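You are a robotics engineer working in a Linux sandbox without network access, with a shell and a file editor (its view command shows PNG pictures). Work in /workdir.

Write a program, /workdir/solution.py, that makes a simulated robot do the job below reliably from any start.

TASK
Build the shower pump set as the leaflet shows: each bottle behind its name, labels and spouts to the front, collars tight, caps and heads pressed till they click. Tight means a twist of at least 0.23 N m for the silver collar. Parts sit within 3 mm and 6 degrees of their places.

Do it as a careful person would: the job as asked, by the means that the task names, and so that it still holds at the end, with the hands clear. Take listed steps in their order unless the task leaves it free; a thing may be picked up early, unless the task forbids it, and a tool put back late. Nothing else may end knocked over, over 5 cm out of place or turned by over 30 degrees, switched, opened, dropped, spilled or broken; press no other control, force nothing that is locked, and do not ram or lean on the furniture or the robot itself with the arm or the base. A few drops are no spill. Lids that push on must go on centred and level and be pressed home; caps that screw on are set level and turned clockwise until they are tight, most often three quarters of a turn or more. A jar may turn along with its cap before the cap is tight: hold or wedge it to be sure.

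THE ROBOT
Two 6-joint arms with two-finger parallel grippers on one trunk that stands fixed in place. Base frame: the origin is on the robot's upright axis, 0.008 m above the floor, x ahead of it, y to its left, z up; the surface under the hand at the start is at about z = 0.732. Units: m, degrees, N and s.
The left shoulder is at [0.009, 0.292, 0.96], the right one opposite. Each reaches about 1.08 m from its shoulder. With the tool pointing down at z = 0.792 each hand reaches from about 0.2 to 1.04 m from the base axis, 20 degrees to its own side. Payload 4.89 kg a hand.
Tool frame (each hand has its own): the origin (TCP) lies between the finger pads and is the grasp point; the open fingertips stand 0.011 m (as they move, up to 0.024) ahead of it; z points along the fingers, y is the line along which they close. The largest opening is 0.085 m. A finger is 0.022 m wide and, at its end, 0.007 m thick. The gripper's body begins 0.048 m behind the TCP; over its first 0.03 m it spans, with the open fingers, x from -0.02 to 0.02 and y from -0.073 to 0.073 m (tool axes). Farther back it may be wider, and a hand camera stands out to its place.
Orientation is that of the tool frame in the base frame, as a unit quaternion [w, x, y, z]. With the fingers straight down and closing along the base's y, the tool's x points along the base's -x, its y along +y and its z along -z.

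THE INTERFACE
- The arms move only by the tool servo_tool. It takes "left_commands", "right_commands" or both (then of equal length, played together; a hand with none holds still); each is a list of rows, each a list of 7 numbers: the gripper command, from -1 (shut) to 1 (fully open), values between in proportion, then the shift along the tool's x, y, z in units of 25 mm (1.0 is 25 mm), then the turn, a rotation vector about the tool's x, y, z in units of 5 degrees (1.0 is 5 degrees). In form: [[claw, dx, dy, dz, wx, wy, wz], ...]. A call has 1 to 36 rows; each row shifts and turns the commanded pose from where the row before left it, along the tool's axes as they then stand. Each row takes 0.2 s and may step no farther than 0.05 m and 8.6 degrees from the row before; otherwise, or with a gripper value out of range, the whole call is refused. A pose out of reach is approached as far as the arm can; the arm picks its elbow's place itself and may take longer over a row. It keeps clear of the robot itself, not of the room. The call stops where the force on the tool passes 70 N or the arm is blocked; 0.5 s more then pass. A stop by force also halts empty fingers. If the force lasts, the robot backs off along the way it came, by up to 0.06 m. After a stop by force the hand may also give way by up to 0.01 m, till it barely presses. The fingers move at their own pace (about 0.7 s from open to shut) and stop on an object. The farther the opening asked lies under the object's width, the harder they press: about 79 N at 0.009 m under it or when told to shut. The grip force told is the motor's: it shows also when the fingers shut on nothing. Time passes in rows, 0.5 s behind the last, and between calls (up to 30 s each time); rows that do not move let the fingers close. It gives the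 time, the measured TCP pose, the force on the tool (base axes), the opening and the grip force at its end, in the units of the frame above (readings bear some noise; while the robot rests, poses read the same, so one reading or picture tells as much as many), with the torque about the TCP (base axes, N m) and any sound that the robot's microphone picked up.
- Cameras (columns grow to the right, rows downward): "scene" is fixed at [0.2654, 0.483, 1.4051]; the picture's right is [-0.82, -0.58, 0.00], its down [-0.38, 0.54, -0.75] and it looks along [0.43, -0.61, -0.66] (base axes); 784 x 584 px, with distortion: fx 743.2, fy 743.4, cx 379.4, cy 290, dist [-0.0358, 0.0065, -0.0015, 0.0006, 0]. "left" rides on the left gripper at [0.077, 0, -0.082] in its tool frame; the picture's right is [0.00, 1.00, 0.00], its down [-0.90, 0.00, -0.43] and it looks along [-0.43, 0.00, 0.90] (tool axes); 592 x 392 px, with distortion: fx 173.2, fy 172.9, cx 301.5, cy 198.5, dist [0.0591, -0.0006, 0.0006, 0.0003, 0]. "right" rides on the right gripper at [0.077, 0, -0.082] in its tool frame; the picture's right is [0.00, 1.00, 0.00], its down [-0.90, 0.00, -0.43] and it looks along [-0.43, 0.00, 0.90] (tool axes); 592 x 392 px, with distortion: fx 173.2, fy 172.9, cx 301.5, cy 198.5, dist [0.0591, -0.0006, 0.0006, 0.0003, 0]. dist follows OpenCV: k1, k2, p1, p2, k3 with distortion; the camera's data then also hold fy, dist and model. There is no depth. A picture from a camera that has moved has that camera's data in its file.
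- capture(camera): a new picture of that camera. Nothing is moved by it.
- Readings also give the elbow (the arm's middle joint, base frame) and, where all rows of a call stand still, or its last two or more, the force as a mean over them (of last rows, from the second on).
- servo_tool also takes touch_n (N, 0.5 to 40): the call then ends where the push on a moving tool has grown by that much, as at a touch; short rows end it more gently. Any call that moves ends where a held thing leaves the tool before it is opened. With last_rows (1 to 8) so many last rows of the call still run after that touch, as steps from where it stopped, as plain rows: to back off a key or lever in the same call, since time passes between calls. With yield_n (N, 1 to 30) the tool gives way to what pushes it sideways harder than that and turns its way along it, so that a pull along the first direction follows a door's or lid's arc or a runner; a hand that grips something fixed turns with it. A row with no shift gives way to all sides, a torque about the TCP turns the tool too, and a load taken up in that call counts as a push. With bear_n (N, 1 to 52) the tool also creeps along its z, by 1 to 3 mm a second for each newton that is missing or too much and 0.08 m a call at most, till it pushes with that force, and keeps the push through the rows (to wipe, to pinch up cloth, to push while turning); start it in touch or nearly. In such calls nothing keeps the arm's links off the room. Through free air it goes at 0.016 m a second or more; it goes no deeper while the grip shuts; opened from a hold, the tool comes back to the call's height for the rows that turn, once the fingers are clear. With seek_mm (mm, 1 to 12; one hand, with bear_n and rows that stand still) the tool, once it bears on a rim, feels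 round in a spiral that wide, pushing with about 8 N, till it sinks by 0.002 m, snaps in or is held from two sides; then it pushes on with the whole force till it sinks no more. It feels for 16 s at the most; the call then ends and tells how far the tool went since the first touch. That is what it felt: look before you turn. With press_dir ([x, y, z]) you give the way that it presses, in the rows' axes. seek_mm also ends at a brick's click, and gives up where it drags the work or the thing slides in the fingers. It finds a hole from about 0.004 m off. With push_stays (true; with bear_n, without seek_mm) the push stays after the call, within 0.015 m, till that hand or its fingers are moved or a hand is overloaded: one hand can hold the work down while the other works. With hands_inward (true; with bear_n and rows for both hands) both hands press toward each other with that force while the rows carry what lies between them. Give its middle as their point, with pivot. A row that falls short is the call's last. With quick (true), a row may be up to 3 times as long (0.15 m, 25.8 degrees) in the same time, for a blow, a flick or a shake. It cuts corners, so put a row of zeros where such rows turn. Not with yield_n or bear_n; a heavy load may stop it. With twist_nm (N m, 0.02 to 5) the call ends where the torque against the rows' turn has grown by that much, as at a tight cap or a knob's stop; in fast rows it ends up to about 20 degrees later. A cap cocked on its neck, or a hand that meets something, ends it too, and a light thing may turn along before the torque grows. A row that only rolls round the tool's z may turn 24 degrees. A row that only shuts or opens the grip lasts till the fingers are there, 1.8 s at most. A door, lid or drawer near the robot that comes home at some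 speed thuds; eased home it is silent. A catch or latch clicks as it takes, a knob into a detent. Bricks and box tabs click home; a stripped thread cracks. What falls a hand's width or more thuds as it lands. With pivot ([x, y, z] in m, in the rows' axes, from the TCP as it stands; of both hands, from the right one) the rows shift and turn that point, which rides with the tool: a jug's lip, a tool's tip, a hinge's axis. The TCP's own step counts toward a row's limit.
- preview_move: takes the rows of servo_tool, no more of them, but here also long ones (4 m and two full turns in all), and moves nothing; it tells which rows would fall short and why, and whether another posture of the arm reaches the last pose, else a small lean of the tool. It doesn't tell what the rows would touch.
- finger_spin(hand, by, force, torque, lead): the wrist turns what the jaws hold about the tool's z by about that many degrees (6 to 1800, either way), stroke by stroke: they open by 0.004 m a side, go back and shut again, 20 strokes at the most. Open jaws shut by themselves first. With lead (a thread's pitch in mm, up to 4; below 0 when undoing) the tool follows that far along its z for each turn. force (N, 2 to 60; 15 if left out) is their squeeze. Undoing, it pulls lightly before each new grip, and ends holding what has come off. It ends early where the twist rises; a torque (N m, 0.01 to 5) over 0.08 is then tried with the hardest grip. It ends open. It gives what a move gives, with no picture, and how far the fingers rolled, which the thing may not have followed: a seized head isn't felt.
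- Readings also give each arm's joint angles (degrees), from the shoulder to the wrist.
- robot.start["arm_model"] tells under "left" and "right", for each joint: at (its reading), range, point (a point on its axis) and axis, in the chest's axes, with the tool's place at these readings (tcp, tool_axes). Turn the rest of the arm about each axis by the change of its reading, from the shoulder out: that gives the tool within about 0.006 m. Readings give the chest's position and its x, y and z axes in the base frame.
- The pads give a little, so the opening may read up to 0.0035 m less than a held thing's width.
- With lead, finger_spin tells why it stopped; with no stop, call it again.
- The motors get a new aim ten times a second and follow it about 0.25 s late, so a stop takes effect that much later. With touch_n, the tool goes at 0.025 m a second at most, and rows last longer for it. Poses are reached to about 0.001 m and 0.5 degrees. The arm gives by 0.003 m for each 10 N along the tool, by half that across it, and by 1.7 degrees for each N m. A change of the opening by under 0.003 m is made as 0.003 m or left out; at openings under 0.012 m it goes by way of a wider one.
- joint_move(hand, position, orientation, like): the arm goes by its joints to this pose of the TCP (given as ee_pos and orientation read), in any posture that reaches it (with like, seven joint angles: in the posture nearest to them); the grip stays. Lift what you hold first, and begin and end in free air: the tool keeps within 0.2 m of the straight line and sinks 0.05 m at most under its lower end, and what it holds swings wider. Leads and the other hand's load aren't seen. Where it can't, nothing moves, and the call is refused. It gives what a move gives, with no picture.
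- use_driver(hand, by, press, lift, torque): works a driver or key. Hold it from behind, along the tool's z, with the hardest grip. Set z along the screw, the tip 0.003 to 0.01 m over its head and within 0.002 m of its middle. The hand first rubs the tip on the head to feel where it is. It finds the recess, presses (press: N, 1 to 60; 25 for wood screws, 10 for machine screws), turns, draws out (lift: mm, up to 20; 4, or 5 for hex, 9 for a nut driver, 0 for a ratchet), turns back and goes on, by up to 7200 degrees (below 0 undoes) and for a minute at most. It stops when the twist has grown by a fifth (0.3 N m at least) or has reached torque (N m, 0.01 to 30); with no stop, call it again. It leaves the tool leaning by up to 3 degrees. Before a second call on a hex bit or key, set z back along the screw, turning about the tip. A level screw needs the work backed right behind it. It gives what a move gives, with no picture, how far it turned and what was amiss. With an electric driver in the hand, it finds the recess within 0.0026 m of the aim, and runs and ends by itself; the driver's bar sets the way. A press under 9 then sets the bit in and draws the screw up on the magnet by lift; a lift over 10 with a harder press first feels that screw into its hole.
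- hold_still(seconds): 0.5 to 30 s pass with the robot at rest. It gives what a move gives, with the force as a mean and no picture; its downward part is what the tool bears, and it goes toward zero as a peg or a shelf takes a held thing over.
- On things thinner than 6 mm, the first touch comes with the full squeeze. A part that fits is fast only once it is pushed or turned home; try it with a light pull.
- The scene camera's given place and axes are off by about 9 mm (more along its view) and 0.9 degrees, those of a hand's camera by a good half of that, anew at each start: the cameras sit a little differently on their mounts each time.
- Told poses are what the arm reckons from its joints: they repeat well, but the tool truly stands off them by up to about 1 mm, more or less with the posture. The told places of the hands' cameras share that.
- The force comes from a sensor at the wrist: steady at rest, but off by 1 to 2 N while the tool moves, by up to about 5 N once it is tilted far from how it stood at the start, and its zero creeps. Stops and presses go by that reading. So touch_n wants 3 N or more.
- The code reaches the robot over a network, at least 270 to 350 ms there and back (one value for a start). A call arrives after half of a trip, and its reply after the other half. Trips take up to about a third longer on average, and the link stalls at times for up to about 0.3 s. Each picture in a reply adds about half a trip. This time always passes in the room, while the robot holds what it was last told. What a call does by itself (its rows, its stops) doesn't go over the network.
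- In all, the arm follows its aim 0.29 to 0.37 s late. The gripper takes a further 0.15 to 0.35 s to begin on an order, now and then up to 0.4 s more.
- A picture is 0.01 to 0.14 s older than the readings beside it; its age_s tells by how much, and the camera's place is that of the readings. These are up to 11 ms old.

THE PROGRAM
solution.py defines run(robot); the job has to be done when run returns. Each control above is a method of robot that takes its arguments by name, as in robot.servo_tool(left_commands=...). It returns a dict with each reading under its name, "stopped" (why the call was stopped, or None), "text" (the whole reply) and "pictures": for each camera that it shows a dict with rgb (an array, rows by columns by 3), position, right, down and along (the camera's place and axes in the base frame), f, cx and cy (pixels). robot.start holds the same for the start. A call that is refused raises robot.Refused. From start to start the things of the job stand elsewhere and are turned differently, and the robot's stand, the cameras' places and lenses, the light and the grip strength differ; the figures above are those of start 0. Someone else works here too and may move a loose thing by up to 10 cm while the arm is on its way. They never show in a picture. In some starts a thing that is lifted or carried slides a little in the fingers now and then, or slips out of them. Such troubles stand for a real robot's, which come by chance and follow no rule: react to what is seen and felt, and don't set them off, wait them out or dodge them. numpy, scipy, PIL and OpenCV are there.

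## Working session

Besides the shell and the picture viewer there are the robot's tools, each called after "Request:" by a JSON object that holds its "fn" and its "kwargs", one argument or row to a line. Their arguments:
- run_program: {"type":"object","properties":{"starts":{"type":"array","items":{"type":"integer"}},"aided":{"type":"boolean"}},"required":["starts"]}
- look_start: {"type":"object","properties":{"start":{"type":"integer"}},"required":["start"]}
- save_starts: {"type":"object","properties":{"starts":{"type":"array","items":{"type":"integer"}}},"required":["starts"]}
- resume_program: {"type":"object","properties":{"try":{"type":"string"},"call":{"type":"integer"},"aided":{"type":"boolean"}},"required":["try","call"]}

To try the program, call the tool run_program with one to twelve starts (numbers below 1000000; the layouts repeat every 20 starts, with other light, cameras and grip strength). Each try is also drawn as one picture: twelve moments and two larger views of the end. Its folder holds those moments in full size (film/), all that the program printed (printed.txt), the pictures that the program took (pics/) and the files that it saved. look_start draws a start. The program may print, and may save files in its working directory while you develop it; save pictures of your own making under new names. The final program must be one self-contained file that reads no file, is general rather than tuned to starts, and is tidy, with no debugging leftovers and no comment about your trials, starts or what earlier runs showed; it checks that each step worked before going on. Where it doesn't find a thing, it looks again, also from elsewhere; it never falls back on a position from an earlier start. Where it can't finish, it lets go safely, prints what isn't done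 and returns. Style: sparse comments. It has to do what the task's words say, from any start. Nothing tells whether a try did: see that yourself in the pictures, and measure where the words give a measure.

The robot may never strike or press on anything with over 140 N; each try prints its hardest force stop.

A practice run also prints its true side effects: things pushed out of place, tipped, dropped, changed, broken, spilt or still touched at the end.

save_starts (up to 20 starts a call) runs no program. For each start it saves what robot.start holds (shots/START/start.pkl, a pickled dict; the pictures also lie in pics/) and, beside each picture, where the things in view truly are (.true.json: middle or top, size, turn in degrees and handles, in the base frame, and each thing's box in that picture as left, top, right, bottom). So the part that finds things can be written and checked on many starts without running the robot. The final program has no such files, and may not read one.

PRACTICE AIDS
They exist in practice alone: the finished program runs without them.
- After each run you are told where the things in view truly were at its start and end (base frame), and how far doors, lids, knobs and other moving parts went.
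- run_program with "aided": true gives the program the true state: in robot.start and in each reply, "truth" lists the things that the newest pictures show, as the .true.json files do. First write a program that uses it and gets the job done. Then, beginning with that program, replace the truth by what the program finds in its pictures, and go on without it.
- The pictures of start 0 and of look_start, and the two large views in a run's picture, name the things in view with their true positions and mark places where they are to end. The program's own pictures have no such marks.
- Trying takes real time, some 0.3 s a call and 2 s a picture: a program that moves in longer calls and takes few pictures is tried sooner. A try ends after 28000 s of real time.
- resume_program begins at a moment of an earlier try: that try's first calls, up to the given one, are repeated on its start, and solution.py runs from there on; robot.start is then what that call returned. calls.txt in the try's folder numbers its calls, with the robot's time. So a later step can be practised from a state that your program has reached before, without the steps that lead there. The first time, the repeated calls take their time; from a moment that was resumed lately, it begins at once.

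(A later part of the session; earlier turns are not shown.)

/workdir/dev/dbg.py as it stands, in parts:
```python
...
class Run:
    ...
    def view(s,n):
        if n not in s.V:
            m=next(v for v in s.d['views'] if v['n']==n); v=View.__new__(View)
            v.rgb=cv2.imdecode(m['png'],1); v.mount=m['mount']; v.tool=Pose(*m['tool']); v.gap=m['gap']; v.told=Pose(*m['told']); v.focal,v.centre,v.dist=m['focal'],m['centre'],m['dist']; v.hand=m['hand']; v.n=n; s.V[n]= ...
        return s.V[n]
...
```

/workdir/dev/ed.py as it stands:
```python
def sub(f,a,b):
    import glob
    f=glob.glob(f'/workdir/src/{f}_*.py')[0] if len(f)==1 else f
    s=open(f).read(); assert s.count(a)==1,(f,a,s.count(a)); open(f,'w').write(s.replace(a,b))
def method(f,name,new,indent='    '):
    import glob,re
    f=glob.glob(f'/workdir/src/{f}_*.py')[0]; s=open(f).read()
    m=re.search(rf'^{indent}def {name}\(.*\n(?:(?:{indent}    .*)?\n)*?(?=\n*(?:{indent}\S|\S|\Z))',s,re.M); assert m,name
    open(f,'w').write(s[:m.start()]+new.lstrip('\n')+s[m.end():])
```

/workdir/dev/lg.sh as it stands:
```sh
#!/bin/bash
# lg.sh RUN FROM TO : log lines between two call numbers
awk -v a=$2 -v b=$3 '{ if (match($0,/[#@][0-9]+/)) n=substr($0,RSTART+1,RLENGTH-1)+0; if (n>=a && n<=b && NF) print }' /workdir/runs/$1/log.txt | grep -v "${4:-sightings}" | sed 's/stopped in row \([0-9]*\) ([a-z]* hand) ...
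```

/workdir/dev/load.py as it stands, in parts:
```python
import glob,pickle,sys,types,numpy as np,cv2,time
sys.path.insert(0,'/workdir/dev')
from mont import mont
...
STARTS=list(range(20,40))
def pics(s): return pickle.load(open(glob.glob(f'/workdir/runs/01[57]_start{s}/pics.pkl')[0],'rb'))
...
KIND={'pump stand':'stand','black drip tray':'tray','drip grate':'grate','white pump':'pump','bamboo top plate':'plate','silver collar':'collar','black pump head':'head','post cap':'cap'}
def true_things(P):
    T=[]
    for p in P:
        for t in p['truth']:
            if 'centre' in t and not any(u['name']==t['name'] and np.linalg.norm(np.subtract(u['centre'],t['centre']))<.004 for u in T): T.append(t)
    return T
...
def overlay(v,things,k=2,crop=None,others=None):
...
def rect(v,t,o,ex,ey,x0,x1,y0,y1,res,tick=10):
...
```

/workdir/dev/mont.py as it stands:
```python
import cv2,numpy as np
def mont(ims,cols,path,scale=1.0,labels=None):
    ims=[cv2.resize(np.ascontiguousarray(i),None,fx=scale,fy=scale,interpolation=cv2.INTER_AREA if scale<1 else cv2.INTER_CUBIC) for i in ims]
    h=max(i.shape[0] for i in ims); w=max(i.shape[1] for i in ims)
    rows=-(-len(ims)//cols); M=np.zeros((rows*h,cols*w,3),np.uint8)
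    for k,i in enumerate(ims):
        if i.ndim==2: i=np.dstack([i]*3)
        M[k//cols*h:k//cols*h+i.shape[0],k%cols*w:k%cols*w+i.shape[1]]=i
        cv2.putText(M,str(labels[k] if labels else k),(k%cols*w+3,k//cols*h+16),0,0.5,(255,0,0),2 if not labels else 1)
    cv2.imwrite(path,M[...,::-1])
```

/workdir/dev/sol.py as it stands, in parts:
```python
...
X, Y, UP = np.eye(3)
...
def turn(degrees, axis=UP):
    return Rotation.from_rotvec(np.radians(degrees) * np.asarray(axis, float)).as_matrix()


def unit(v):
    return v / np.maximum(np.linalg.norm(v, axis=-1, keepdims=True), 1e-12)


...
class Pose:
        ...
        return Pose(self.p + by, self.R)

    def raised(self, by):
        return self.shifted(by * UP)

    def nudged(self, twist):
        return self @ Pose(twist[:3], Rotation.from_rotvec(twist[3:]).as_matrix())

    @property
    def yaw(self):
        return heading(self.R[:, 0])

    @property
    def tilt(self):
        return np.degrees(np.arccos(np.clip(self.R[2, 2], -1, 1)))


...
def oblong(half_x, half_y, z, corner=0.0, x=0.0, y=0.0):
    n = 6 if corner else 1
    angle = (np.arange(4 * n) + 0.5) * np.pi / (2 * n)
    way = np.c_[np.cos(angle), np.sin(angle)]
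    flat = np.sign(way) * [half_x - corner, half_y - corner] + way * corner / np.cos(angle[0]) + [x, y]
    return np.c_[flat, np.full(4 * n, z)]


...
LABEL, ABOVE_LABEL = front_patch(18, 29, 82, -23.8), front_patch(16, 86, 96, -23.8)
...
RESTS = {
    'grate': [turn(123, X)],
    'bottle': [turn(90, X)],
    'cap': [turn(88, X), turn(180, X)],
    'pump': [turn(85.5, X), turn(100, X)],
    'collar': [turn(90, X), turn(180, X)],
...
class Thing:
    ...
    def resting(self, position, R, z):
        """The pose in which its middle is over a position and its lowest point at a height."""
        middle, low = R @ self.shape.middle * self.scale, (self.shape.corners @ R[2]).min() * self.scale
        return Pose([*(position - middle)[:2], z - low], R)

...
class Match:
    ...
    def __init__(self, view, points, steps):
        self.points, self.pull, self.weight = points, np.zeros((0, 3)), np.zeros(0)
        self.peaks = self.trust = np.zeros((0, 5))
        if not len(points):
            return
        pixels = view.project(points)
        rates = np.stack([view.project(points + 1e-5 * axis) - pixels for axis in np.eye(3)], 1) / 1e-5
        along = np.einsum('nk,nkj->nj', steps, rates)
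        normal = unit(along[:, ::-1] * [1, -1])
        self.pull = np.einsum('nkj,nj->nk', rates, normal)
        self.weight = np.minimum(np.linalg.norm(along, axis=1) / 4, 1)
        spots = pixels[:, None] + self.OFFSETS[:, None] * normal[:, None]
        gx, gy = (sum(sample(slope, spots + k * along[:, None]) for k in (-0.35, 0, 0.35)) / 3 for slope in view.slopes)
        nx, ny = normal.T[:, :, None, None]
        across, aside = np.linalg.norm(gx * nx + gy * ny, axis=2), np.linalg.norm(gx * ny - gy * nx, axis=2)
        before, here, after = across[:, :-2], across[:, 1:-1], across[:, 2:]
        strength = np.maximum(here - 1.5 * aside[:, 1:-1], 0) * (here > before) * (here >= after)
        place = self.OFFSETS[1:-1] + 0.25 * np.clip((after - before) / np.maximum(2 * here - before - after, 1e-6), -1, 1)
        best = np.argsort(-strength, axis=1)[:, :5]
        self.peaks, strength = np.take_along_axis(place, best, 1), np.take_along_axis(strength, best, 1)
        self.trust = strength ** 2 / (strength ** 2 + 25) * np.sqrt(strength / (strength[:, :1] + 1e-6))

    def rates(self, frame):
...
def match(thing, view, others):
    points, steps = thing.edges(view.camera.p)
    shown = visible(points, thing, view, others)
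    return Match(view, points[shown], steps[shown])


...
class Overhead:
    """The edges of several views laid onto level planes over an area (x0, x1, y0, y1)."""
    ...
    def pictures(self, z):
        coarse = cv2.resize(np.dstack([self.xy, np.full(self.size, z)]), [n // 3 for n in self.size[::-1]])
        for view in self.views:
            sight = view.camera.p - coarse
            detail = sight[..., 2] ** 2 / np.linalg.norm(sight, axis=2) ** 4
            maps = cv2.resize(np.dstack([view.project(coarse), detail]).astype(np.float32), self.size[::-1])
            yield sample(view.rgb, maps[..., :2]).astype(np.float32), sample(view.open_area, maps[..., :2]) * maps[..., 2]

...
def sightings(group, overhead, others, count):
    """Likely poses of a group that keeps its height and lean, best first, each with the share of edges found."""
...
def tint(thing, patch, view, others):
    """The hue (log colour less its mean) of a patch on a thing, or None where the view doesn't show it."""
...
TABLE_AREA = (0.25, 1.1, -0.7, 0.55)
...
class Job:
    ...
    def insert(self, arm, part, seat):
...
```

```bash
cd /workdir && sed -n 195,345p runs/022_start50/log.txt | grep -v sightings | sed 's/stopped in row \([0-9]*\) ([a-z]* hand): the /STOP\1 /; s/force on the tool changed.*/touch/; s/touch_n=5 //; s/^ *//' | cut -c1-140 | sed -n '1,75p;115,150p'; grep -n "^ *18[01]\b" runs/022_start50/calls.txt | cut -c1-600
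```

```text
#123 t253 r feel n2 g0 -> 565.6 -116.2 807.0 y-74.0 F -0.2 0.4 -7.7 T -0.02 gap 7.2/82  
#124 t255 r feel n6 g0 -> 566.2 -115.6 800.3 y-73.6 F -0.1 0.6 -6.7 T -0.01 gap 7.2/82 STOP6 touch
release @124 right
#125 t257 r grip n1 g15 -> 566.2 -115.6 800.3 y-73.6 F -0.2 0.1 -0.2 T -0.03 gap 15.7/0  
#126 t258 r go n3 g15 -> 566.6 -115.6 830.6 y-73.6 F 0.0 0.4 -0.8 T -0.03 gap 15.7/0  
fit65 @127 track stand 0.68 d -0.6 0.5 0.0 r 0.0 0.0 0.2
pick @127 left bottle 880.2 290.2 749.2 y73 t0 [0.0 0.0 128.2 y90 t180]
#128 t266 r park n27 g15 -> 380.3 -620.6 1080.0 y0.1 F 0.7 0.4 -0.3 T -0.01 gap 15.7/0  
#129 t274 l travel n33 g33 -> 879.1 289.9 918.4 y-17.1 F 0.1 0.7 0.3 T 0.0 gap 33.7/0  
fit66 @130 track bottle 0.62 d 0.6 -0.6 0.0 r 0.0 0.0 -1.3
#131 t276 l go n2 g33 -> 880.8 289.4 914.3 y-18.2 F 0.1 0.5 0.7 T 0.01 gap 33.7/0  
#132 t279 l feel n8 g33 -> 881.2 289.7 877.3 y-18.2 F 0.5 0.6 0.7 T 0.02 gap 33.7/0  
fit67 @133 track bottle 0.52 d -0.0 0.4 0.0 r 0.0 0.0 1.8
#134 t281 l grip n1 g18 -> 881.1 289.7 877.4 y-18.2 F 0.7 0.5 0.7 T 0.01 gap 23.6/33  
insert @134 left bottle 880.7 289.8 749.2 y74 t0 [-61.1 33.5 13.8 y180 t0]
#135 t284 l travel n22 g18 -> 881.2 288.9 1001.8 y-18.2 F 0.5 0.3 0.2 T -0.01 gap 18.7/0 STOP5 held thing left the tool; the comman 
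TROUBLE ('bottle', 0) the part slipped out
locate @135 bottle 881.3 289.0 873.6 y74 t0
#136 t288 l travel n15 g60 -> 881.4 288.9 988.7 y-79.9 F 0.7 0.4 0.4 T 0.01 gap 60.5/0  
#138 t293 l travel n17 g60 -> 881.3 288.8 989.5 y0.0 F 0.6 0.3 0.6 T 0.0 gap 60.5/0  
#140 t298 l travel n17 g60 -> 881.5 288.8 989.8 y80.0 F 0.6 0.3 0.1 T -0.01 gap 60.5/0  
#142 t306 l travel n28 g60 -> 921.4 379.9 928.9 y-80.0 F 0.5 0.0 0.6 T -0.01 gap 60.5/0  
#144 t312 l travel n18 g60 -> 921.6 379.1 930.0 y-0.3 F 0.8 0.3 0.4 T 0.01 gap 60.5/0  
#146 t316 l travel n17 g60 -> 921.7 379.2 929.2 y80.1 F 0.7 0.4 0.2 T 0.0 gap 60.5/0  
LOCATE bottle 0.76 tilt 90 at [902. 322. 773.] views [143, 145, 147]

== install @147 bottle 0
relocate @147 stand 560.3 -114.3 749.2 y-74 t0
right @147 bottle 901.7 321.9 772.6 y161 t90
pick @147 left bottle 901.7 321.9 772.6 y161 t90 [0.0 12.2 69.0 y102 t90]
#148 t325 l travel n9 g59 -> 924.6 387.2 918.9 y70.6 F 0.3 -0.2 0.7 T 0.02 gap 60.5/0  
fit72 @149 track bottle 0.72 d 0.1 0.2 -0.0 r -0.0 0.0 -0.3
#150 t328 l go n11 g59 -> 924.6 386.9 835.4 y70.7 F 0.9 0.4 0.6 T 0.01 gap 60.5/0  
#151 t331 l feel n11 g59 -> 924.2 387.5 785.1 y70.2 F 0.8 0.5 0.4 T 0.02 gap 60.5/0  
fit73 @152 track bottle 0.63 d 0.0 -0.1 -0.0 r 0.0 -0.0 0.3
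#153 t334 l grip n1 g42 -> 924.3 387.4 785.3 y70.2 F 1.1 0.3 0.6 T 0.03 gap 47.5/40  
set_down @153 left [554.9 296.4 772.6 y-64 t90]
#154 t342 l travel n36 g42 -> 525.8 275.9 920.4 y-137.8 F 0.8 0.1 0.3 T 0.0 gap 47.5/39  
#155 t347 l travel n20 g42 -> 492.0 266.9 806.2 y-154.9 F 0.9 0.2 0.2 T 0.02 gap 47.5/40  
fit74 @156 held_at bottle 0.66 d -0.2 -0.0 0.1 r 0.0 -0.6 -0.1
fit75 @156 held_at bottle 0.80 d 0.7 -0.3 -2.2 r -0.0 2.2 -0.3
#157 t349 l go n2 g42 -> 492.6 267.3 800.7 y-155.0 F 0.6 -0.2 0.2 T 0.01 gap 47.5/39  
#158 t350 l feel n2 g42 -> 492.4 266.1 793.2 y-154.5 F 0.7 0.3 0.4 T 0.01 gap 47.5/40  
#159 t352 l feel n6 g42 -> 492.5 266.1 785.3 y-154.5 F 0.7 -0.3 1.7 T 0.03 gap 47.5/40 STOP6 touch
release @159 left
#160 t354 l grip n1 g57 -> 492.5 266.1 785.3 y-154.5 F 0.5 0.2 0.6 T 0.02 gap 57.2/0  
#161 t356 l go n4 g57 -> 492.7 266.1 835.3 y-154.5 F 1.0 0.0 -0.2 T 0.0 gap 57.2/0  
locate @161 bottle 554.9 296.4 772.6 y-64 t90
#162 t361 l travel n20 g60 -> 499.7 269.8 989.8 y-80.3 F 0.2 -0.1 -0.2 T 0.0 gap 60.5/0  
#164 t366 l travel n17 g60 -> 500.0 269.9 988.5 y0.1 F 0.6 -0.1 0.4 T 0.0 gap 60.5/0  
#166 t371 l travel n17 g60 -> 499.8 269.7 989.6 y80.0 F 0.5 -0.2 -0.1 T 0.01 gap 60.5/0  
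#168 t379 l travel n29 g60 -> 499.7 270.0 928.4 y-80.0 F 0.2 0.0 0.5 T 0.0 gap 60.5/0  
#170 t384 l travel n17 g60 -> 500.4 270.2 929.9 y0.0 F 0.6 0.1 0.3 T 0.0 gap 60.5/0  
#172 t389 l travel n17 g60 -> 500.2 269.9 928.6 y79.7 F 1.0 0.1 0.1 T 0.01 gap 60.5/0  
LOCATE bottle 0.78 tilt 90 at [555. 296. 773.] views [169, 171, 173]
right @173 bottle 555.2 296.4 772.6 y-64 t90
pick @173 right bottle 555.2 296.4 772.6 y-64 t90 [0.0 14.7 77.3 y90 t125]
#174 t396 l park n21 g60 -> 379.2 620.1 1079.3 y0.2 F 0.6 -0.3 0.1 T 0.0 gap 60.5/0  
#175 t404 r travel n35 g59 -> 485.9 262.8 917.9 y-154.3 F -1.3 -0.9 -0.6 T -0.01 gap 58.3/0  
fit76 @176 track bottle 0.83 d 0.7 0.8 0.0 r 0.0 -0.0 -0.3
#177 t408 r go n12 g59 -> 484.9 261.9 837.3 y-154.3 F -0.9 -0.7 -0.3 T 0.0 gap 58.3/0  
#178 t411 r feel n11 g59 -> 485.3 262.1 787.9 y-154.3 F -0.9 -0.7 0.0 T -0.01 gap 58.3/0  
fit77 @179 track bottle 0.80 d 1.1 -0.5 0.0 r 0.0 -0.0 0.5
#180 t414 r grip n1 g42 -> 485.2 262.1 787.9 y-154.3 F -0.7 -0.3 0.7 T -0.04 gap 47.2/39  
set_down @180 right [500.0 330.0 749.2 y71 t0]
#181 t421 r travel n36 g42 -> 485.2 317.0 919.0 y24.2 F 0.2 -2.3 -1.1 T 0.24 gap 47.2/40  
TROUBLE ('bottle', 0) a pose was out of reach
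set_down @181 right [553.7 295.4 772.6 y-64 t90]
#182 t429 r travel n36 g42 -> 485.1 261.8 857.1 y-154.5 F -0.9 -0.9 -0.3 T 0.02 gap 47.2/39  
#183 t431 r travel n7 g42 -> 485.4 261.9 809.1 y-154.5 F -0.9 -1.1 -0.5 T 0.02 gap 47.2/39  
fit78 @184 held_at bottle 0.90 d -0.8 0.0 -0.2 r -0.0 -1.0 -0.2
fit79 @184 held_at bottle 0.91 d -1.3 0.0 -0.3 r -0.0 -1.8 -0.2
#185 t433 r go n2 g42 -> 484.1 261.3 803.9 y-154.1 F -1.1 -0.6 -0.9 T -0.03 gap 47.2/40  
#186 t434 r feel n2 g42 -> 484.2 261.4 796.0 y-154.0 F -0.8 -0.5 -0.9 T -0.01 gap 47.2/40  
#187 t437 r feel n7 g42 -> 484.1 262.2 788.2 y-154.0 F -1.1 -0.4 0.7 T -0.03 gap 47.2/39 STOP7 touch
set_down @210 right [500.0 330.0 749.2 y71 t0]
#211 t506 r travel n36 g42 -> 485.7 318.2 919.4 y21.0 F 0.3 -1.9 -1.0 T 0.17 gap 47.2/40  
TROUBLE ('bottle', 0) a pose was out of reach
set_down @211 right [552.1 295.8 772.6 y-63 t90]
#212 t510 r travel n36 g42 -> 484.5 278.0 919.6 y161.6 F -0.6 -0.5 -0.8 T 0.01 gap 41.9/0 STOP20 held thing left the tool; the comm thud
locate @212 bottle 558.2 261.5 900.9 y-108 t87
#213 t518 r park n33 g42 -> 380.7 -619.7 1079.0 y0.2 F 0.5 1.0 -0.7 T -0.02 gap 41.9/0  
#214 t525 l travel n27 g60 -> 500.0 278.7 989.6 y-80.0 F 0.5 0.9 0.6 T 0.0 gap 60.5/0  
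#216 t530 l travel n18 g60 -> 500.1 278.8 989.8 y-0.1 F 0.5 0.3 0.6 T 0.0 gap 60.5/0  
#218 t535 l travel n17 g60 -> 500.1 278.7 989.0 y80.1 F 0.6 0.0 0.4 T -0.01 gap 60.5/0  
#220 t543 l travel n28 g60 -> 660.2 455.6 927.6 y-79.8 F 0.1 -0.2 0.2 T 0.01 gap 60.5/0  
#222 t548 l travel n17 g60 -> 661.1 455.4 929.1 y-0.3 F 0.4 0.0 0.5 T 0.01 gap 60.5/0  
#224 t552 l travel n17 g60 -> 661.1 455.4 929.0 y80.1 F 0.3 0.0 0.6 T 0.0 gap 60.5/0  
LOCATE bottle 0.74 tilt 90 at [650. 396. 773.] views [221, 223, 225]

== install @225 bottle 0
relocate @225 stand 560.3 -114.3 749.2 y-74 t0
right @225 bottle 650.0 395.6 772.6 y170 t90
pick @225 left bottle 650.0 395.6 772.6 y170 t90 [0.0 14.7 77.3 y90 t125]
#226 t560 l travel n11 g59 -> 663.8 471.8 919.9 y79.9 F 1.0 0.1 0.5 T -0.09 gap 60.5/0  
fit86 @227 track bottle 0.83 d 0.5 -0.0 0.0 r -0.0 0.0 0.2
#228 t564 l go n11 g59 -> 663.5 472.3 837.5 y80.0 F 0.8 0.8 1.0 T -0.06 gap 60.5/0  
#229 t567 l feel n11 g59 -> 663.6 472.3 788.3 y79.9 F 0.7 0.3 0.8 T -0.06 gap 60.5/0  
fit87 @230 track bottle 0.80 d 0.5 0.2 0.0 r -0.0 0.0 -0.4
#231 t569 l grip n1 g42 -> 663.5 472.3 788.5 y79.9 F 0.9 0.3 0.9 T -0.07 gap 47.2/39  
set_down @231 left [500.0 270.0 749.2 y170 t0]
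#232 t574 l travel n34 g42 -> 563.2 342.7 919.1 y80.3 F 0.5 0.1 0.7 T 0.03 gap 41.9/0 STOP16 held thing left the tool; the comma thud
TROUBLE ('bottle', 0) the part slipped out
locate @232 bottle 557.5 310.8 847.6 y170 t36
#233 t581 l travel n30 g60 -> 564.1 345.7 989.9 y-80.0 F 0.2 -0.2 0.7 T 0.0 gap 59.9/0  
#235 t586 l travel n17 g60 -> 564.0 345.9 989.0 y-0.1 F 0.2 0.2 1.0 T 0.0 gap 59.9/0  
#237 t590 l travel n17 g60 -> 564.2 345.6 989.3 y80.0 F 0.3 0.2 0.2 T 0.01 gap 59.9/0  
#239 t599 l travel n29 g60 -> 396.0 411.2 928.2 y-80.2 F 0.8 -0.2 0.8 T 0.0 gap 59.9/0  
#241 t604 l travel n18 g60 -> 395.3 411.6 929.5 y0.0 F 0.5 -0.3 0.8 T 0.0 gap 59.9/0  
#243 t609 l travel n17 g60 -> 395.2 411.6 929.5 y79.9 F 0.4 -0.1 0.1 T -0.01 gap 59.9/0  
LOCATE bottle 0.75 tilt 90 at [439. 369. 773.] views [240, 242, 244]
180:180 413.6 s servo_tool
181:181 420.7 s servo_tool
```

```bash
cd /workdir && cat dev/t_survey.py dev/t_lost.py dev/t_held.py; cat dev/h_drops.py
```

```text
from load import *
import os
START=pickle.load(open('shots/0/start.pkl','rb')); START.pop('pictures'); D=pickle.load(open('dev/det.pkl','rb'))
def one(s):
    t0=time.time(); P=pics(s)[:12]; j=Job(types.SimpleNamespace(start=START)); j.tour=lambda b=0:views(P,{a.name:a.mount for a in j.arms})[0]
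    try: j.survey(0)
    except Trouble as e: return print(s,e,flush=True)
    T,sc,z=as_things(true_things(P)); e=[(min(np.linalg.norm((t.pose.p-u.pose.p)[:2]) for u in j.things if u.kind==t.kind)*1e3,t.kind) for t in T+[Thing(k,Pose(p),1) for k,p,_,_ in D[s][1] if k=='cap']]
    print(s,f'scale {(j.scale/sc-1)*100:.1f}% z {(j.table-z)*1e3:.1f} med {np.median([a for a,_ in e]):.1f} worst {max(e)[0]:.1f} {max(e)[1]} {time.time()-t0:.0f}s',flush=True)
if __name__=='__main__':
    import multiprocessing as mp; cv2.setNumThreads(1); mp.Pool(2).map(one,[int(a) for a in sys.argv[1:]] or STARTS,1)
from dbg import *
def identify(thing,views,others,table,area):
    overhead=Overhead(views,area); found=[]
    for R in [turn(0)]*(thing.kind!='pump')+RESTS.get(thing.kind,[]):
        t=Thing(thing.kind,thing.resting(thing.pose.p,R,table),thing.scale)
        for shown,pose in sightings([t],overhead,others,3): found.append((shown,pose))
    return sorted(found,key=lambda f:-f[0])
def one(s):
    R=Run(f'021_start{s}'); ims=[]
    for E in R.d['extra'][:-1]:
        k,p,Q,c=E['thing']
        if k=='pump': continue
        t0=time.time(); th=Thing(k,Pose(p,Q),c); O=[Thing(k,Pose(p,Q),c) for k,p,Q,c in E['others']]; V=[R.view(n) for n in E['ns'][1:]]
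        F=identify(th,V,O+getattr(R,'old',[]),E['table'],(p[0]-.25,p[0]+.25,p[1]-.25,p[1]+.25)); th.pose=F[0][1]; m=th.to_world(th.shape.middle)
        if F[0][0]>.3: R.old=getattr(R,'old',[])+[th]
        near=lambda f:np.linalg.norm((f[1].to_world(th.shape.middle)-m)[:2])<.03
        v=min(V,key=lambda v:-match(th,v,O).weight.sum()); r=25 if k in('cap','collar','head') else 75
        ims.append((overlay(v,[th],75//r*1,(m,r),O),f"{F[0][1].tilt:.0f} {F[0][0]*100:.0f}/{max([0]+[f[0] for f in F if near(f) and abs(f[1].tilt-th.pose.tilt)>9])*100:.0f}/{max([0]+[f[0] for f in F if not near(f)])*100:.0f}"))
    return ims
if __name__=='__main__':
    import multiprocessing as mp; cv2.setNumThreads(1); I=sum(mp.Pool(2).map(one,(60,64,68,69,71,72),1),[])
    mont([i for i,_ in I],11,'pics/m.png',labels=[l for _,l in I])
from dbg import *
import os
def one(name):
    R=Run(name); out=[]; last=None
    for i,f in enumerate(R.fits):
        if f['who']=='track' and f['group'][0][0]!='stand': last=f['group'][0][0]; li=i
        if f['who']=='held_at' and last==f['group'][0][0]:
            last=None; g,V,o,sl,fr=R.case(i); p0=g[0].pose; r=[]
            if p0.tilt>5: continue
            for up in (0,.005):
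                g[0].pose=p0.raised(up-.002); s,p=fit(g,V,o,spread(.4,.3,3,.3,.5,1*g[0].shows_turn),fr.raised(up-.002))
                ch=p@p0.inverse(); r+=[s,*((ch.to_world(fr.p)-fr.p)@fr.R*1e3),Rotation.from_matrix(ch.R).as_rotvec(degrees=True)@fr.R[:,1]]
            g,V,o,_,_=R.case(li); q=g[0].pose=Pose(*R.fits[li]['pose']); fr=q@p0.inverse()@fr
            s,p=fit(g,V,o,spread(.4,.3,3,.3,.5,1*g[0].shows_turn),fr); r.append(((p@q.inverse()).to_world(fr.p)-fr.p)[2]*1e3)
            out.append((name,i,g[0].kind,r))
    return out
if __name__=='__main__':
    import multiprocessing as mp; cv2.setNumThreads(1)
    A=sum(mp.Pool(2).map(one,sorted(os.path.basename(d) for d in glob.glob('runs/019_*')+glob.glob('runs/022_*')),1),[])
    np.set_printoptions(precision=2,suppress=True,linewidth=200); slip=lambda a:a[3][3]<-2 or a[3][3]-a[3][10]<-2
    for k in SEATS:
        r=np.array([a[3] for a in A if a[2]==k and not slip(a)])
        print(k,len(r),'mean',r.mean(0)[:5],'sd',r.std(0)[:5],'z range',r[:,3].min().round(1),r[:,3].max().round(1),'| slid',r[:,8].min().round(1),r[:,8].max().round(1),'| diff',(r[:,3]-r[:,10]).mean().round(1),(r[:,3]-r[:,10]).std().round(2))
    print(' '.join(f'{a[0][1:3]}_{a[0][-2:]}{a[2][:3]}{a[1]}:{a[3][1]:.1f},{a[3][3]:.1f},{a[3][10]:.1f}' for a in A if slip(a)))
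def work(s):
    s.survey(0); rng=np.random.default_rng(int(s.table*1e6))
    parts=s.loose('pump')[::2]+s.loose('bottle')[:2]+s.loose('cap')+s.loose('head')+s.loose('collar')+s.loose('grate')
    for t in parts[4:]+parts[:4]:
        try:
            c=s.plan([t],lambda _:[(0,t.pose.shifted(0*UP))])
            if not c: continue
            arm,_,grasp,_=c
            if not s.pick(arm,t,grasp): continue
            home=t.pose; arm.load=[]; up=UP@arm.pose.R; n=int(rng.integers(2,4))
            rows=[arm.row(up*.008)]+[arm.row(up*.024)]*(n+1); arm.opening=width(t)+.006; rows+=[arm.row(up*.024)]*(5-n)
            try: arm.servo(rows)
            except Trouble: pass
            ns=[arm.look().n]; s.things.remove(t); arm.opening=WIDE
            for yaw in (0,80,-80):
                L=[(b,upright([*(home.p+b*unit(arm.base-home.p))[:2],s.table+.24],yaw)) for b in np.arange(0,.4,.04)]
                s.travel(arm,cheapest(L,lambda tool:arm.strain(tool,.01))); ns.append(s.look(arm).n)
            EXTRA.append(dict(thing=snap(t),ns=ns,others=[snap(o) for o in s.things],table=s.table))
        except Trouble as e: log('TROUBLE',e); arm.load=[]; arm.grip(WIDE); arm.go(arm.pose.raised(.03))
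    for a in s.arms: a.opening=WIDE; s.park(a)
    EXTRA.append(dict(ns=[v.n for v in s.tour()],others=[snap(o) for o in s.things],table=s.table))
Job.work=work
```

```bash
cd /workdir && cp -r src /tmp/src_before_023 && cat > /tmp/e1.py <<'EOF'
import sys; sys.path.insert(0,'/workdir/dev')
from ed import *
sub('b',"self.peaks = self.trust = np.zeros((0, 5))\n","self.peaks, self.trust, self.hits = np.zeros((0, 5)), np.zeros((0, 5)), 0.0\n")
sub('b',"""        self.trust = strength ** 2 / (strength ** 2 + 25) * np.sqrt(strength / (strength[:, :1] + 1e-6))
""","""        clear = strength ** 2 / (strength ** 2 + 25)
        self.trust = clear * np.sqrt(strength / (strength[:, :1] + 1e-6))
        rival = np.minimum(*((strength * (side * self.peaks < 1.5)).max(1, keepdims=True) for side in (1, -1)))
        rival = np.sqrt(rival * strength[:, :1]) if MODE == 1 else strength[:, :1] if MODE == 0 else rival
        standing = clear * np.sqrt(np.minimum(strength / (rival + 1e-6), 1))
        self.hits = self.weight @ (standing * np.exp(-0.5 * self.peaks ** 2)).max(1)
""")
sub('b',"""
    @property
    def hits(self):
        return self.weight @ (self.trust * np.exp(-0.5 * self.peaks ** 2)).max(1)
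""","")
EOF
python /tmp/e1.py && cat > dev/t_margin.py <<'EOF'
from load import *
START=pickle.load(open('shots/0/start.pkl','rb')); START.pop('pictures')
from dbg import Run
import os
def one(name):
    sol.MODE=0
    R=Run(name); V=[R.view(v['n']) for v in R.d['views'][:12]]
    d=pickle.loads(next(iter(R.d['states'].values()))); T=[Thing(k,Pose(p,Q),c) for k,p,Q,c,_ in d['things']]
    ov=Overhead(V,TABLE_AREA); out={}
    for kind in ('cap','collar','head','bottle','grate','tray'):
        true=[t for t in T if t.kind==kind]; false=[]
        for Q in [turn(0)]+RESTS.get(kind,[]):
            t=Thing(kind,true[0].resting(UP,Q,d['table']),d['scale']); sol.MODE=2
            false+=[Thing(kind,p,d['scale']) for _,p in sightings([t],ov,T,6)]
        for sol.MODE in (0,1,2):
            def sc(t): ms=[match(t,v,T) for v in V]; return sum(m.hits for m in ms)/max(sum(m.weight.sum() for m in ms),3)
            out[kind,sol.MODE]=(min(map(sc,true)),max(map(sc,false)))
    return out
if __name__=='__main__':
    import multiprocessing as mp; cv2.setNumThreads(1)
    N=sorted({d[-2:]:os.path.basename(d) for d in glob.glob('runs/019_*')+glob.glob('runs/022_*')}.values())
    A=mp.Pool(2).map(one,N,1); np.set_printoptions(precision=2,suppress=True,linewidth=200)
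    for k in A[0]:
        r=np.array([a[k] for a in A]); print(k,'true',np.sort(r[:,0])[[0,1,2,len(r)//2]],'false',np.sort(r[:,1])[[len(r)//2,-3,-2,-1]])
EOF
time OMP_NUM_THREADS=1 python dev/t_margin.py
```

```text
('cap', 0) true [0.51 0.51 0.52 0.63] false [0.33 0.4  0.4  0.69]
('cap', 1) true [0.55 0.55 0.56 0.66] false [0.33 0.4  0.4  0.69]
('cap', 2) true [0.58 0.6  0.62 0.7 ] false [0.34 0.41 0.41 0.69]
('collar', 0) true [0.52 0.54 0.55 0.58] false [0.32 0.38 0.4  0.43]
('collar', 1) true [0.55 0.58 0.58 0.63] false [0.34 0.39 0.41 0.44]
('collar', 2) true [0.6  0.62 0.64 0.69] false [0.36 0.41 0.42 0.46]
('head', 0) true [0.58 0.65 0.66 0.7 ] false [0.31 0.34 0.4  0.45]
('head', 1) true [0.6  0.66 0.68 0.71] false [0.31 0.35 0.41 0.47]
('head', 2) true [0.61 0.68 0.69 0.73] false [0.33 0.37 0.42 0.5 ]
('bottle', 0) true [0.44 0.45 0.45 0.49] false [0.18 0.22 0.23 0.29]
('bottle', 1) true [0.45 0.46 0.47 0.51] false [0.19 0.23 0.23 0.29]
('bottle', 2) true [0.46 0.48 0.49 0.53] false [0.21 0.24 0.24 0.3 ]
('grate', 0) true [0.6  0.65 0.67 0.7 ] false [0.41 0.45 0.45 0.46]
('grate', 1) true [0.63 0.68 0.69 0.72] false [0.43 0.45 0.47 0.47]
('grate', 2) true [0.67 0.71 0.72 0.76] false [0.45 0.48 0.5  0.5 ]
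('tray', 0) true [0.52 0.57 0.6  0.62] false [0.21 0.25 0.26 0.3 ]
('tray', 1) true [0.55 0.59 0.62 0.64] false [0.22 0.27 0.28 0.32]
('tray', 2) true [0.6  0.62 0.63 0.66] false [0.23 0.31 0.31 0.35]
real	2m57.377s
user	5m35.333s
sys	0m3.412s
```

```bash
cd /workdir && python - <<'EOF'
import sys; sys.path.insert(0,'/workdir/dev')
from ed import *
sub('b',"        rival = np.sqrt(rival * strength[:, :1]) if MODE == 1 else strength[:, :1] if MODE == 0 else rival\n","")
EOF
cat > /tmp/t.py <<'EOF'
import sys; sys.path.insert(0,'/workdir/dev')
from dbg import *
import os
def one(name):
    R=Run(name); V=[R.view(v['n']) for v in R.d['views'][:12]]
    d=pickle.loads(next(iter(R.d['states'].values()))); T=[Thing(k,Pose(p,Q),c) for k,p,Q,c,_ in d['things']]
    ov=Overhead(V,TABLE_AREA); true=[t for t in T if t.kind=='cap']; F=[]
    for Q in [turn(0)]+RESTS['cap']:
        F+=sightings([Thing('cap',true[0].resting(UP,Q,d['table']),d['scale'])],ov,T,6)
    s,p=max(F,key=lambda f:f[0]); t=Thing('cap',p,d['scale']); v=max(V,key=lambda v:match(t,v,T).hits)
    return overlay(v,[t],2,(t.middle,45),T),f'{name[-2:]} {s:.2f} {p.tilt:.0f} w{sum(match(t,v,T).weight.sum() for v in V):.0f}/{sum(match(true[0],v,T).weight.sum() for v in V):.0f}'
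if __name__=='__main__':
    import multiprocessing as mp; cv2.setNumThreads(1)
    N=sorted({d[-2:]:os.path.basename(d) for d in glob.glob('runs/019_*')+glob.glob('runs/022_*')}.values())
    A=mp.Pool(2).map(one,N,1); mont([a for a,_ in A],6,'pics/m.png',labels=[l for _,l in A])
EOF
time OMP_NUM_THREADS=1 python /tmp/t.py
```

```text
real	0m19.138s
user	0m34.245s
sys	0m1.272s
```

View /workdir/pics/m.png

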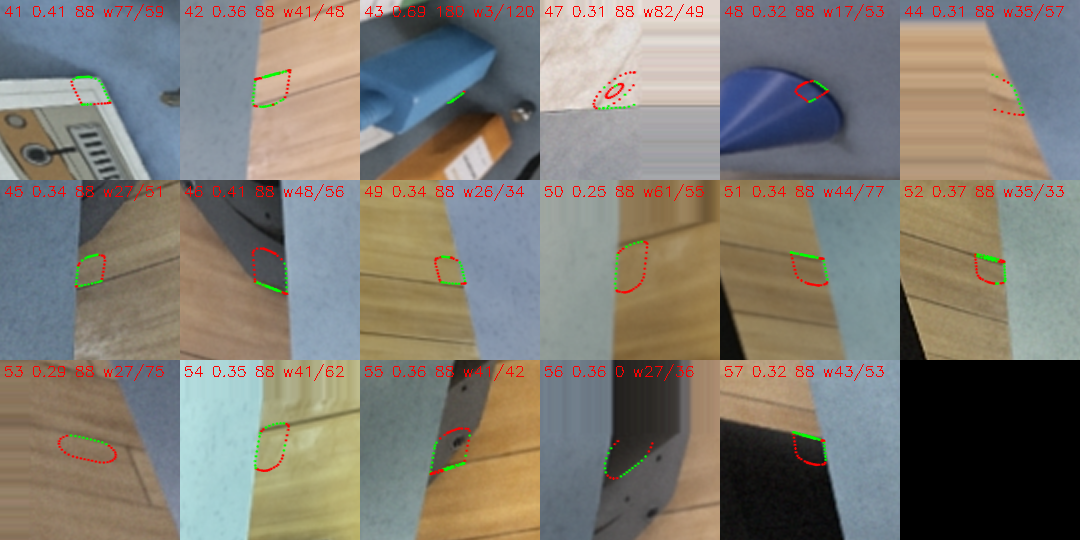

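```bash
cd /workdir && cat > /tmp/t.py <<'EOF'
import sys; sys.path.insert(0,'/workdir/dev')
from dbg import *
import os
for s in STARTS:
    T=true_things(pics(s)); print(s,[(t['name'][:14],(np.array(t['centre'][:2])*100).round().astype(int).tolist(),(np.array(t['size'])*100).round().astype(int).tolist()) for t in T if 'bottle' not in t['name'] and t['name'] not in KIND and 'leaflet' not in t['name'] and 'rack' not in t['name']])
SH=oblong(16,3.5,99,y=-17)
np.set_printoptions(precision=2,suppress=True,linewidth=200)
N=sorted({d[-2:]:os.path.basename(d) for d in glob.glob('runs/019_*')+glob.glob('runs/022_*')}.values())
for name in N[::2]:
    R=Run(name); V=[R.view(v['n']) for v in R.d['views'][:12]]
    d=pickle.loads(next(iter(R.d['states'].values()))); T=[Thing(k,Pose(p,Q),c) for k,p,Q,c,_ in d['things']]
    o=[]
    for b in [t for t in T if t.kind=='bottle']:
        f=lambda P:np.array([h for v in V for y in range(0,360,90) if (h:=tint(b,P@turn(y),v,T)) is not None])
        a,c=f(SH),f(ABOVE_LABEL); o.append((np.median(c,0)[0],f'{np.median(c,0)} d{np.linalg.norm(np.median(a,0)-np.median(c,0)):.2f}/{np.linalg.norm(a-np.median(c,0),axis=1).max():.2f}'))
    t=Thing('bottle',Pose([.62,.5,d['table']-.099]),1); print(name[-2:],*[x for _,x in sorted(o)],'table',np.median([h for v in V if (h:=tint(t,SH,v,T)) is not None],0))
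EOF
OMP_NUM_THREADS=1 python /tmp/t.py
```

```text
20 []
21 []
22 []
23 []
24 []
25 []
26 []
27 []
28 []
29 []
30 []
31 []
32 []
33 []
34 []
35 []
36 []
37 []
38 []
39 []
41 [-0.31  0.03  0.28] d0.01/0.07 [-0.12  0.18 -0.07] d0.02/0.09 [ 0.42  0.11 -0.54] d0.02/0.24 table [-0.1   0.    0.11]
43 [-0.41  0.06  0.35] d0.03/0.12 [-0.14  0.22 -0.07] d0.03/0.11 [ 0.49  0.09 -0.57] d0.02/0.06 table [-0.1   0.    0.09]
48 [-0.33  0.04  0.29] d0.02/0.09 [-0.07  0.19 -0.14] d0.02/0.10 [ 0.5   0.07 -0.58] d0.10/0.19 table [-0.05  0.    0.04]
45 [-0.38  0.03  0.35] d0.06/0.17 [-0.18  0.22 -0.04] d0.02/0.21 [ 0.53  0.16 -0.69] d0.02/0.24 table [-0.13  0.01  0.12]
49 [-0.35  0.05  0.29] d0.04/0.14 [-0.13  0.23 -0.12] d0.05/0.09 [ 0.49  0.14 -0.66] d0.09/0.48 table [-0.08  0.03  0.04]
51 [-0.39  0.11  0.29] d0.07/0.29 [-0.13  0.26 -0.12] d0.02/0.14 [ 0.48  0.14 -0.63] d0.01/0.31 table [-0.09  0.05  0.04]
53 [-0.35 -0.01  0.35] d0.02/0.17 [-0.12  0.19 -0.08] d0.02/0.08 [ 0.59  0.17 -0.74] d0.03/0.21 table [-0.06 -0.01  0.06]
55 [-0.37  0.07  0.29] d0.04/0.14 [-0.12  0.25 -0.13] d0.02/0.15 [ 0.61  0.18 -0.81] d0.06/0.45 table [-0.06  0.03  0.03]
57 [-0.35  0.01  0.34] d0.07/0.14 [-0.14  0.18 -0.04] d0.04/0.08 [ 0.49  0.1  -0.6 ] d0.01/0.20 table [-0.1   0.    0.09]
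```

```bash
cd /workdir && cat > /tmp/t.py <<'EOF'
import sys; sys.path.insert(0,'/workdir/dev')
from dbg import *
import os
N=sorted({d[-2:]:os.path.basename(d) for d in glob.glob('runs/019_*')+glob.glob('runs/022_*')}.values()); I=[]
for name in N[:15]:
    R=Run(name); V=[R.view(v['n']) for v in R.d['views'][:12]]
    d=pickle.loads(next(iter(R.d['states'].values())))
    ov=Overhead(V,(0.2,1.3,-.9,.8)); P=list(ov.pictures(d['table'])); w=np.array([p[1] for p in P])**3+1e-9
    im=(np.array([p[0] for p in P])*w[...,None]).sum(0)/w.sum(0)[...,None]; im=np.ascontiguousarray(im.astype(np.uint8))
    f=lambda x,y:(int((y+.9)/.002),int((x-.2)/.002))
    cv2.rectangle(im,f(.44,-.45),f(.78,.45),(255,0,0),2); cv2.rectangle(im,f(.25,-.7),f(1.1,.55),(255,255,0),2)
    I.append(cv2.resize(im[::-1,::-1],None,fx=.36,fy=.36,interpolation=cv2.INTER_AREA))
mont(I,5,'pics/m.png',labels=[n[-2:] for n in N[:15]])
EOF
OMP_NUM_THREADS=1 python /tmp/t.py
```

```text
(no output)
```

View /workdir/pics/m.png

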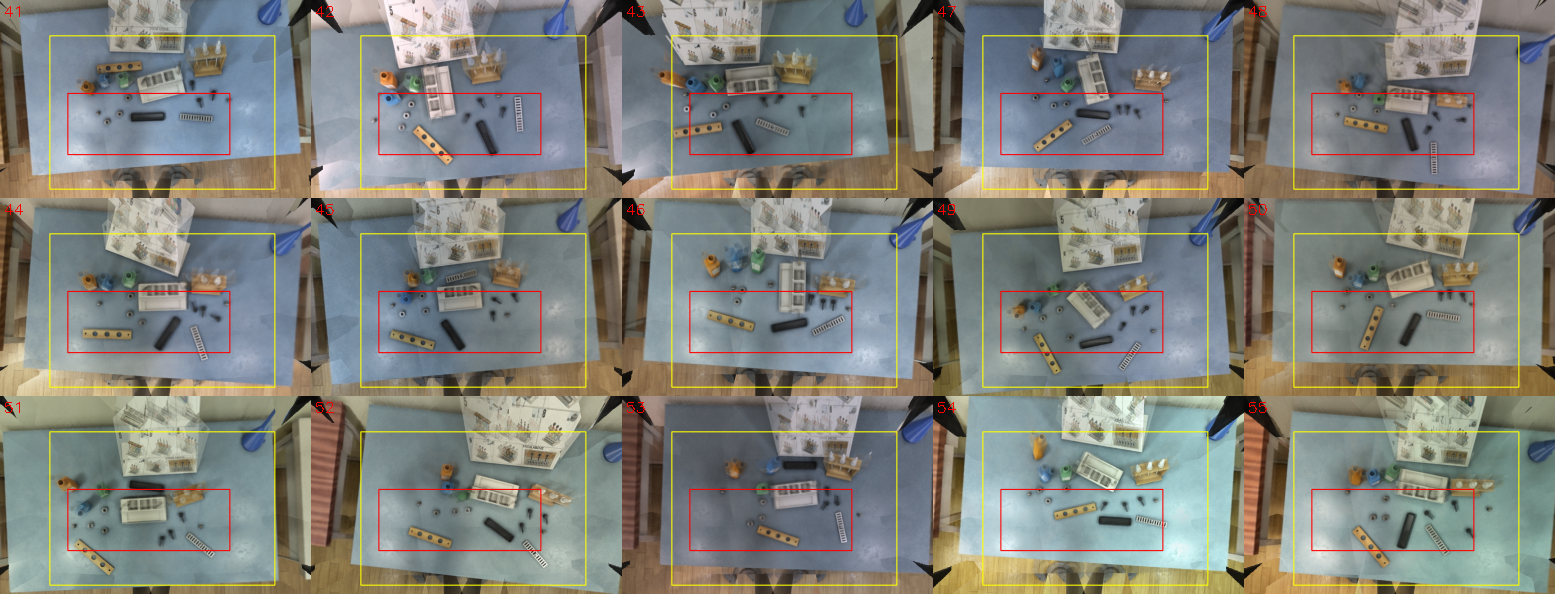

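```bash
cd /workdir && cat > /tmp/t.py <<'EOF'
import sys; sys.path.insert(0,'/workdir/dev')
from dbg import *
R=Run('022_start57'); V=[R.view(v['n']) for v in R.d['views']]
d=pickle.loads(next(iter(R.d['states'].values()))); T=[Thing(k,Pose(p,Q),c) for k,p,Q,c,_ in d['things']]
for t,x in zip(T,d['things']): t.colours.update(x[4])
b=max((t for t in T if t.kind=='bottle'),key=lambda t:np.median(t.colours['body'])); I=[];L=[]
print(list(R.d['states']))
for v in V:
    if v.n>105: break
    for y in range(0,360,90):
        body,lab=(tint(b,p@turn(y),v,T) for p in (ABOVE_LABEL,LABEL))
        if body is not None and lab is not None:
            im=rect(v,b,np.array([0,-23.8,0])@turn(y),X@turn(y),UP,-28,28,0,110,.6,200); I.append(im); L.append(f'{v.n} {y} {(body-lab)@unit(body):.2f}')
mont(I,12,'pics/m.png',labels=L)
EOF
OMP_NUM_THREADS=1 python /tmp/t.py
```

```text
[18, 45, 65, 97, 148, 170]
```

View /workdir/pics/m.png

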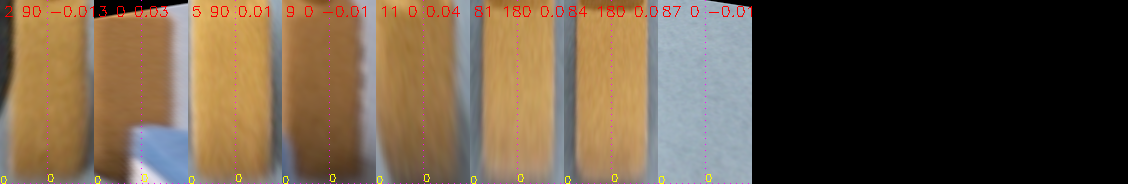

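```bash
cd /workdir && dev/lg.sh 022_start57 80 97 | tail -32; cat > /tmp/t.py <<'EOF'
import sys; sys.path.insert(0,'/workdir/dev')
from dbg import *
R=Run('022_start57'); V=[R.view(v['n']) for v in R.d['views']]
d=pickle.loads(R.d['states'][97]); T=[Thing(k,Pose(p,Q),c) for k,p,Q,c,_ in d['things']]
for t,x in zip(T,d['things']): t.colours.update(x[4])
b=max((t for t in T if t.kind=='bottle'),key=lambda t:np.median(t.colours['body'])); I=[];L=[]
print({k:np.round(v,2) for k,v in b.colours.items()})
for v in V:
    if not 94<v.n<115: continue
    I.append(overlay(v,[b],2,(b.middle,80),T)); L.append(str(v.n))
mont(I,5,'pics/m.png',labels=L)
EOF
OMP_NUM_THREADS=1 python /tmp/t.py
```

```text
#80 t192 l travel n26 g33 -> 740.3 327.2 915.0 y-69.9 F 0.1 -0.2 -0.1 T 0.0 gap 33.3/0  
fit45 @81 track bottle 0.70 d 0.8 -0.5 0.0 r 0.0 0.0 -0.5
#82 t194 l go n2 g33 -> 740.7 324.8 908.9 y-70.4 F 0.1 0.1 -0.1 T 0.02 gap 33.3/0  
#83 t197 l feel n8 g33 -> 741.8 325.5 872.0 y-70.5 F -0.1 0.3 0.5 T 0.03 gap 33.3/0  
fit46 @84 track bottle 0.61 d -0.0 0.3 0.0 r 0.0 0.0 0.1
#85 t199 l grip n1 g18 -> 741.8 325.5 872.2 y-70.9 F -0.2 0.2 0.5 T 0.03 gap 22.7/52  
insert @85 left bottle 741.8 325.6 747.0 y20 t0 [-59.3 32.5 13.4 y180 t0]
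#86 t205 l travel n21 g18 -> 750.7 0.6 1000.7 y-25.4 F 0.0 0.4 -0.5 T 0.02 gap 22.7/53  
fit47 @87 track stand 0.69 d 0.8 -0.7 0.0 r 0.0 0.0 0.0
fit48 @87 held_at bottle 0.55 d 0.2 0.1 0.1 r -0.1 0.2 -0.2
fit49 @87 held_at bottle 0.57 d 1.2 0.2 -1.8 r -0.1 0.6 0.3
fit50 @87 sight stand 0.70 d -0.0 0.2 1.4 r 0.1 -0.0 -0.0
#88 t207 l go n2 g18 -> 749.7 -1.4 992.9 y-25.4 F 0.3 0.3 -0.4 T 0.02 gap 22.7/53  
#89 t211 l feel n15 g18 -> 748.4 -1.2 918.9 y-25.9 F -0.3 -0.1 -0.2 T 0.02 gap 22.7/53  
fit51 @90 held_at bottle 0.57 d 0.0 -0.0 -0.1 r -0.0 -0.0 0.5
fit52 @90 held_at bottle 0.56 d 1.3 0.2 -1.6 r -0.0 0.6 1.2
fit53 @90 sight stand 0.69 d -0.2 -0.1 1.3 r 0.1 -0.1 0.0
#91 t212 l align n1 g18 -> 749.9 1.0 917.9 y-25.9 F -0.2 0.4 -1.2 T 0.01 gap 22.7/53  
#92 t214 l align n1 g18 -> 749.6 -0.3 918.2 y-25.9 F -0.1 0.5 -0.7 T 0.01 gap 22.7/53  
#93 t215 l align n1 g18 -> 749.7 -0.1 916.7 y-25.9 F -0.2 0.3 -0.9 T 0.02 gap 22.7/53  
#94 t219 l feel n14 g18 -> 750.0 0.0 885.8 y-25.9 F 0.1 0.4 0.7 T 0.01 gap 22.7/53 STOP14 touch
release @94 left
#95 t220 l grip n1 g31 -> 750.0 0.0 885.8 y-25.9 F 0.1 0.7 0.5 T 0.01 gap 30.8/0  
#96 t222 l go n3 g31 -> 749.3 0.1 921.9 y-25.9 F 0.0 0.1 -0.6 T 0.0 gap 30.8/0  
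inspect @96 left bottle 750.1 -0.9 760.6 y65 t0 [-59.3 32.5 13.4 y180 t0]
fit54 @97 sight stand 0.69 d -0.1 -0.0 1.1 r 0.1 -0.0 0.0
fit55 @97 inspect bottle 0.54 d -1.2 -0.0 -0.5 r -0.2 0.0 -1.2
OFF bottle 0.2 -0.5 0.0 -1.1
TROUBLE ('bottle', 0) the label is not at the front
== install @97 bottle 0
relocate @97 stand 694.9 -40.3 747.9 y-115 t0
pick @97 left stand 694.9 -40.3 747.9 y-115 t0 [2.8 5.3 49.4 y180 t170]
{90: array([-0.01,  0.01]), 'body': array([1.11, 1.08, 1.15, 1.1 , 1.04, 1.14, 1.13, 1.13]), 0: array([0.03, 0.04]), 180: array([0.07, 0.11, 0.08, 0.09]), 270: array([], dtype=float64)}
```

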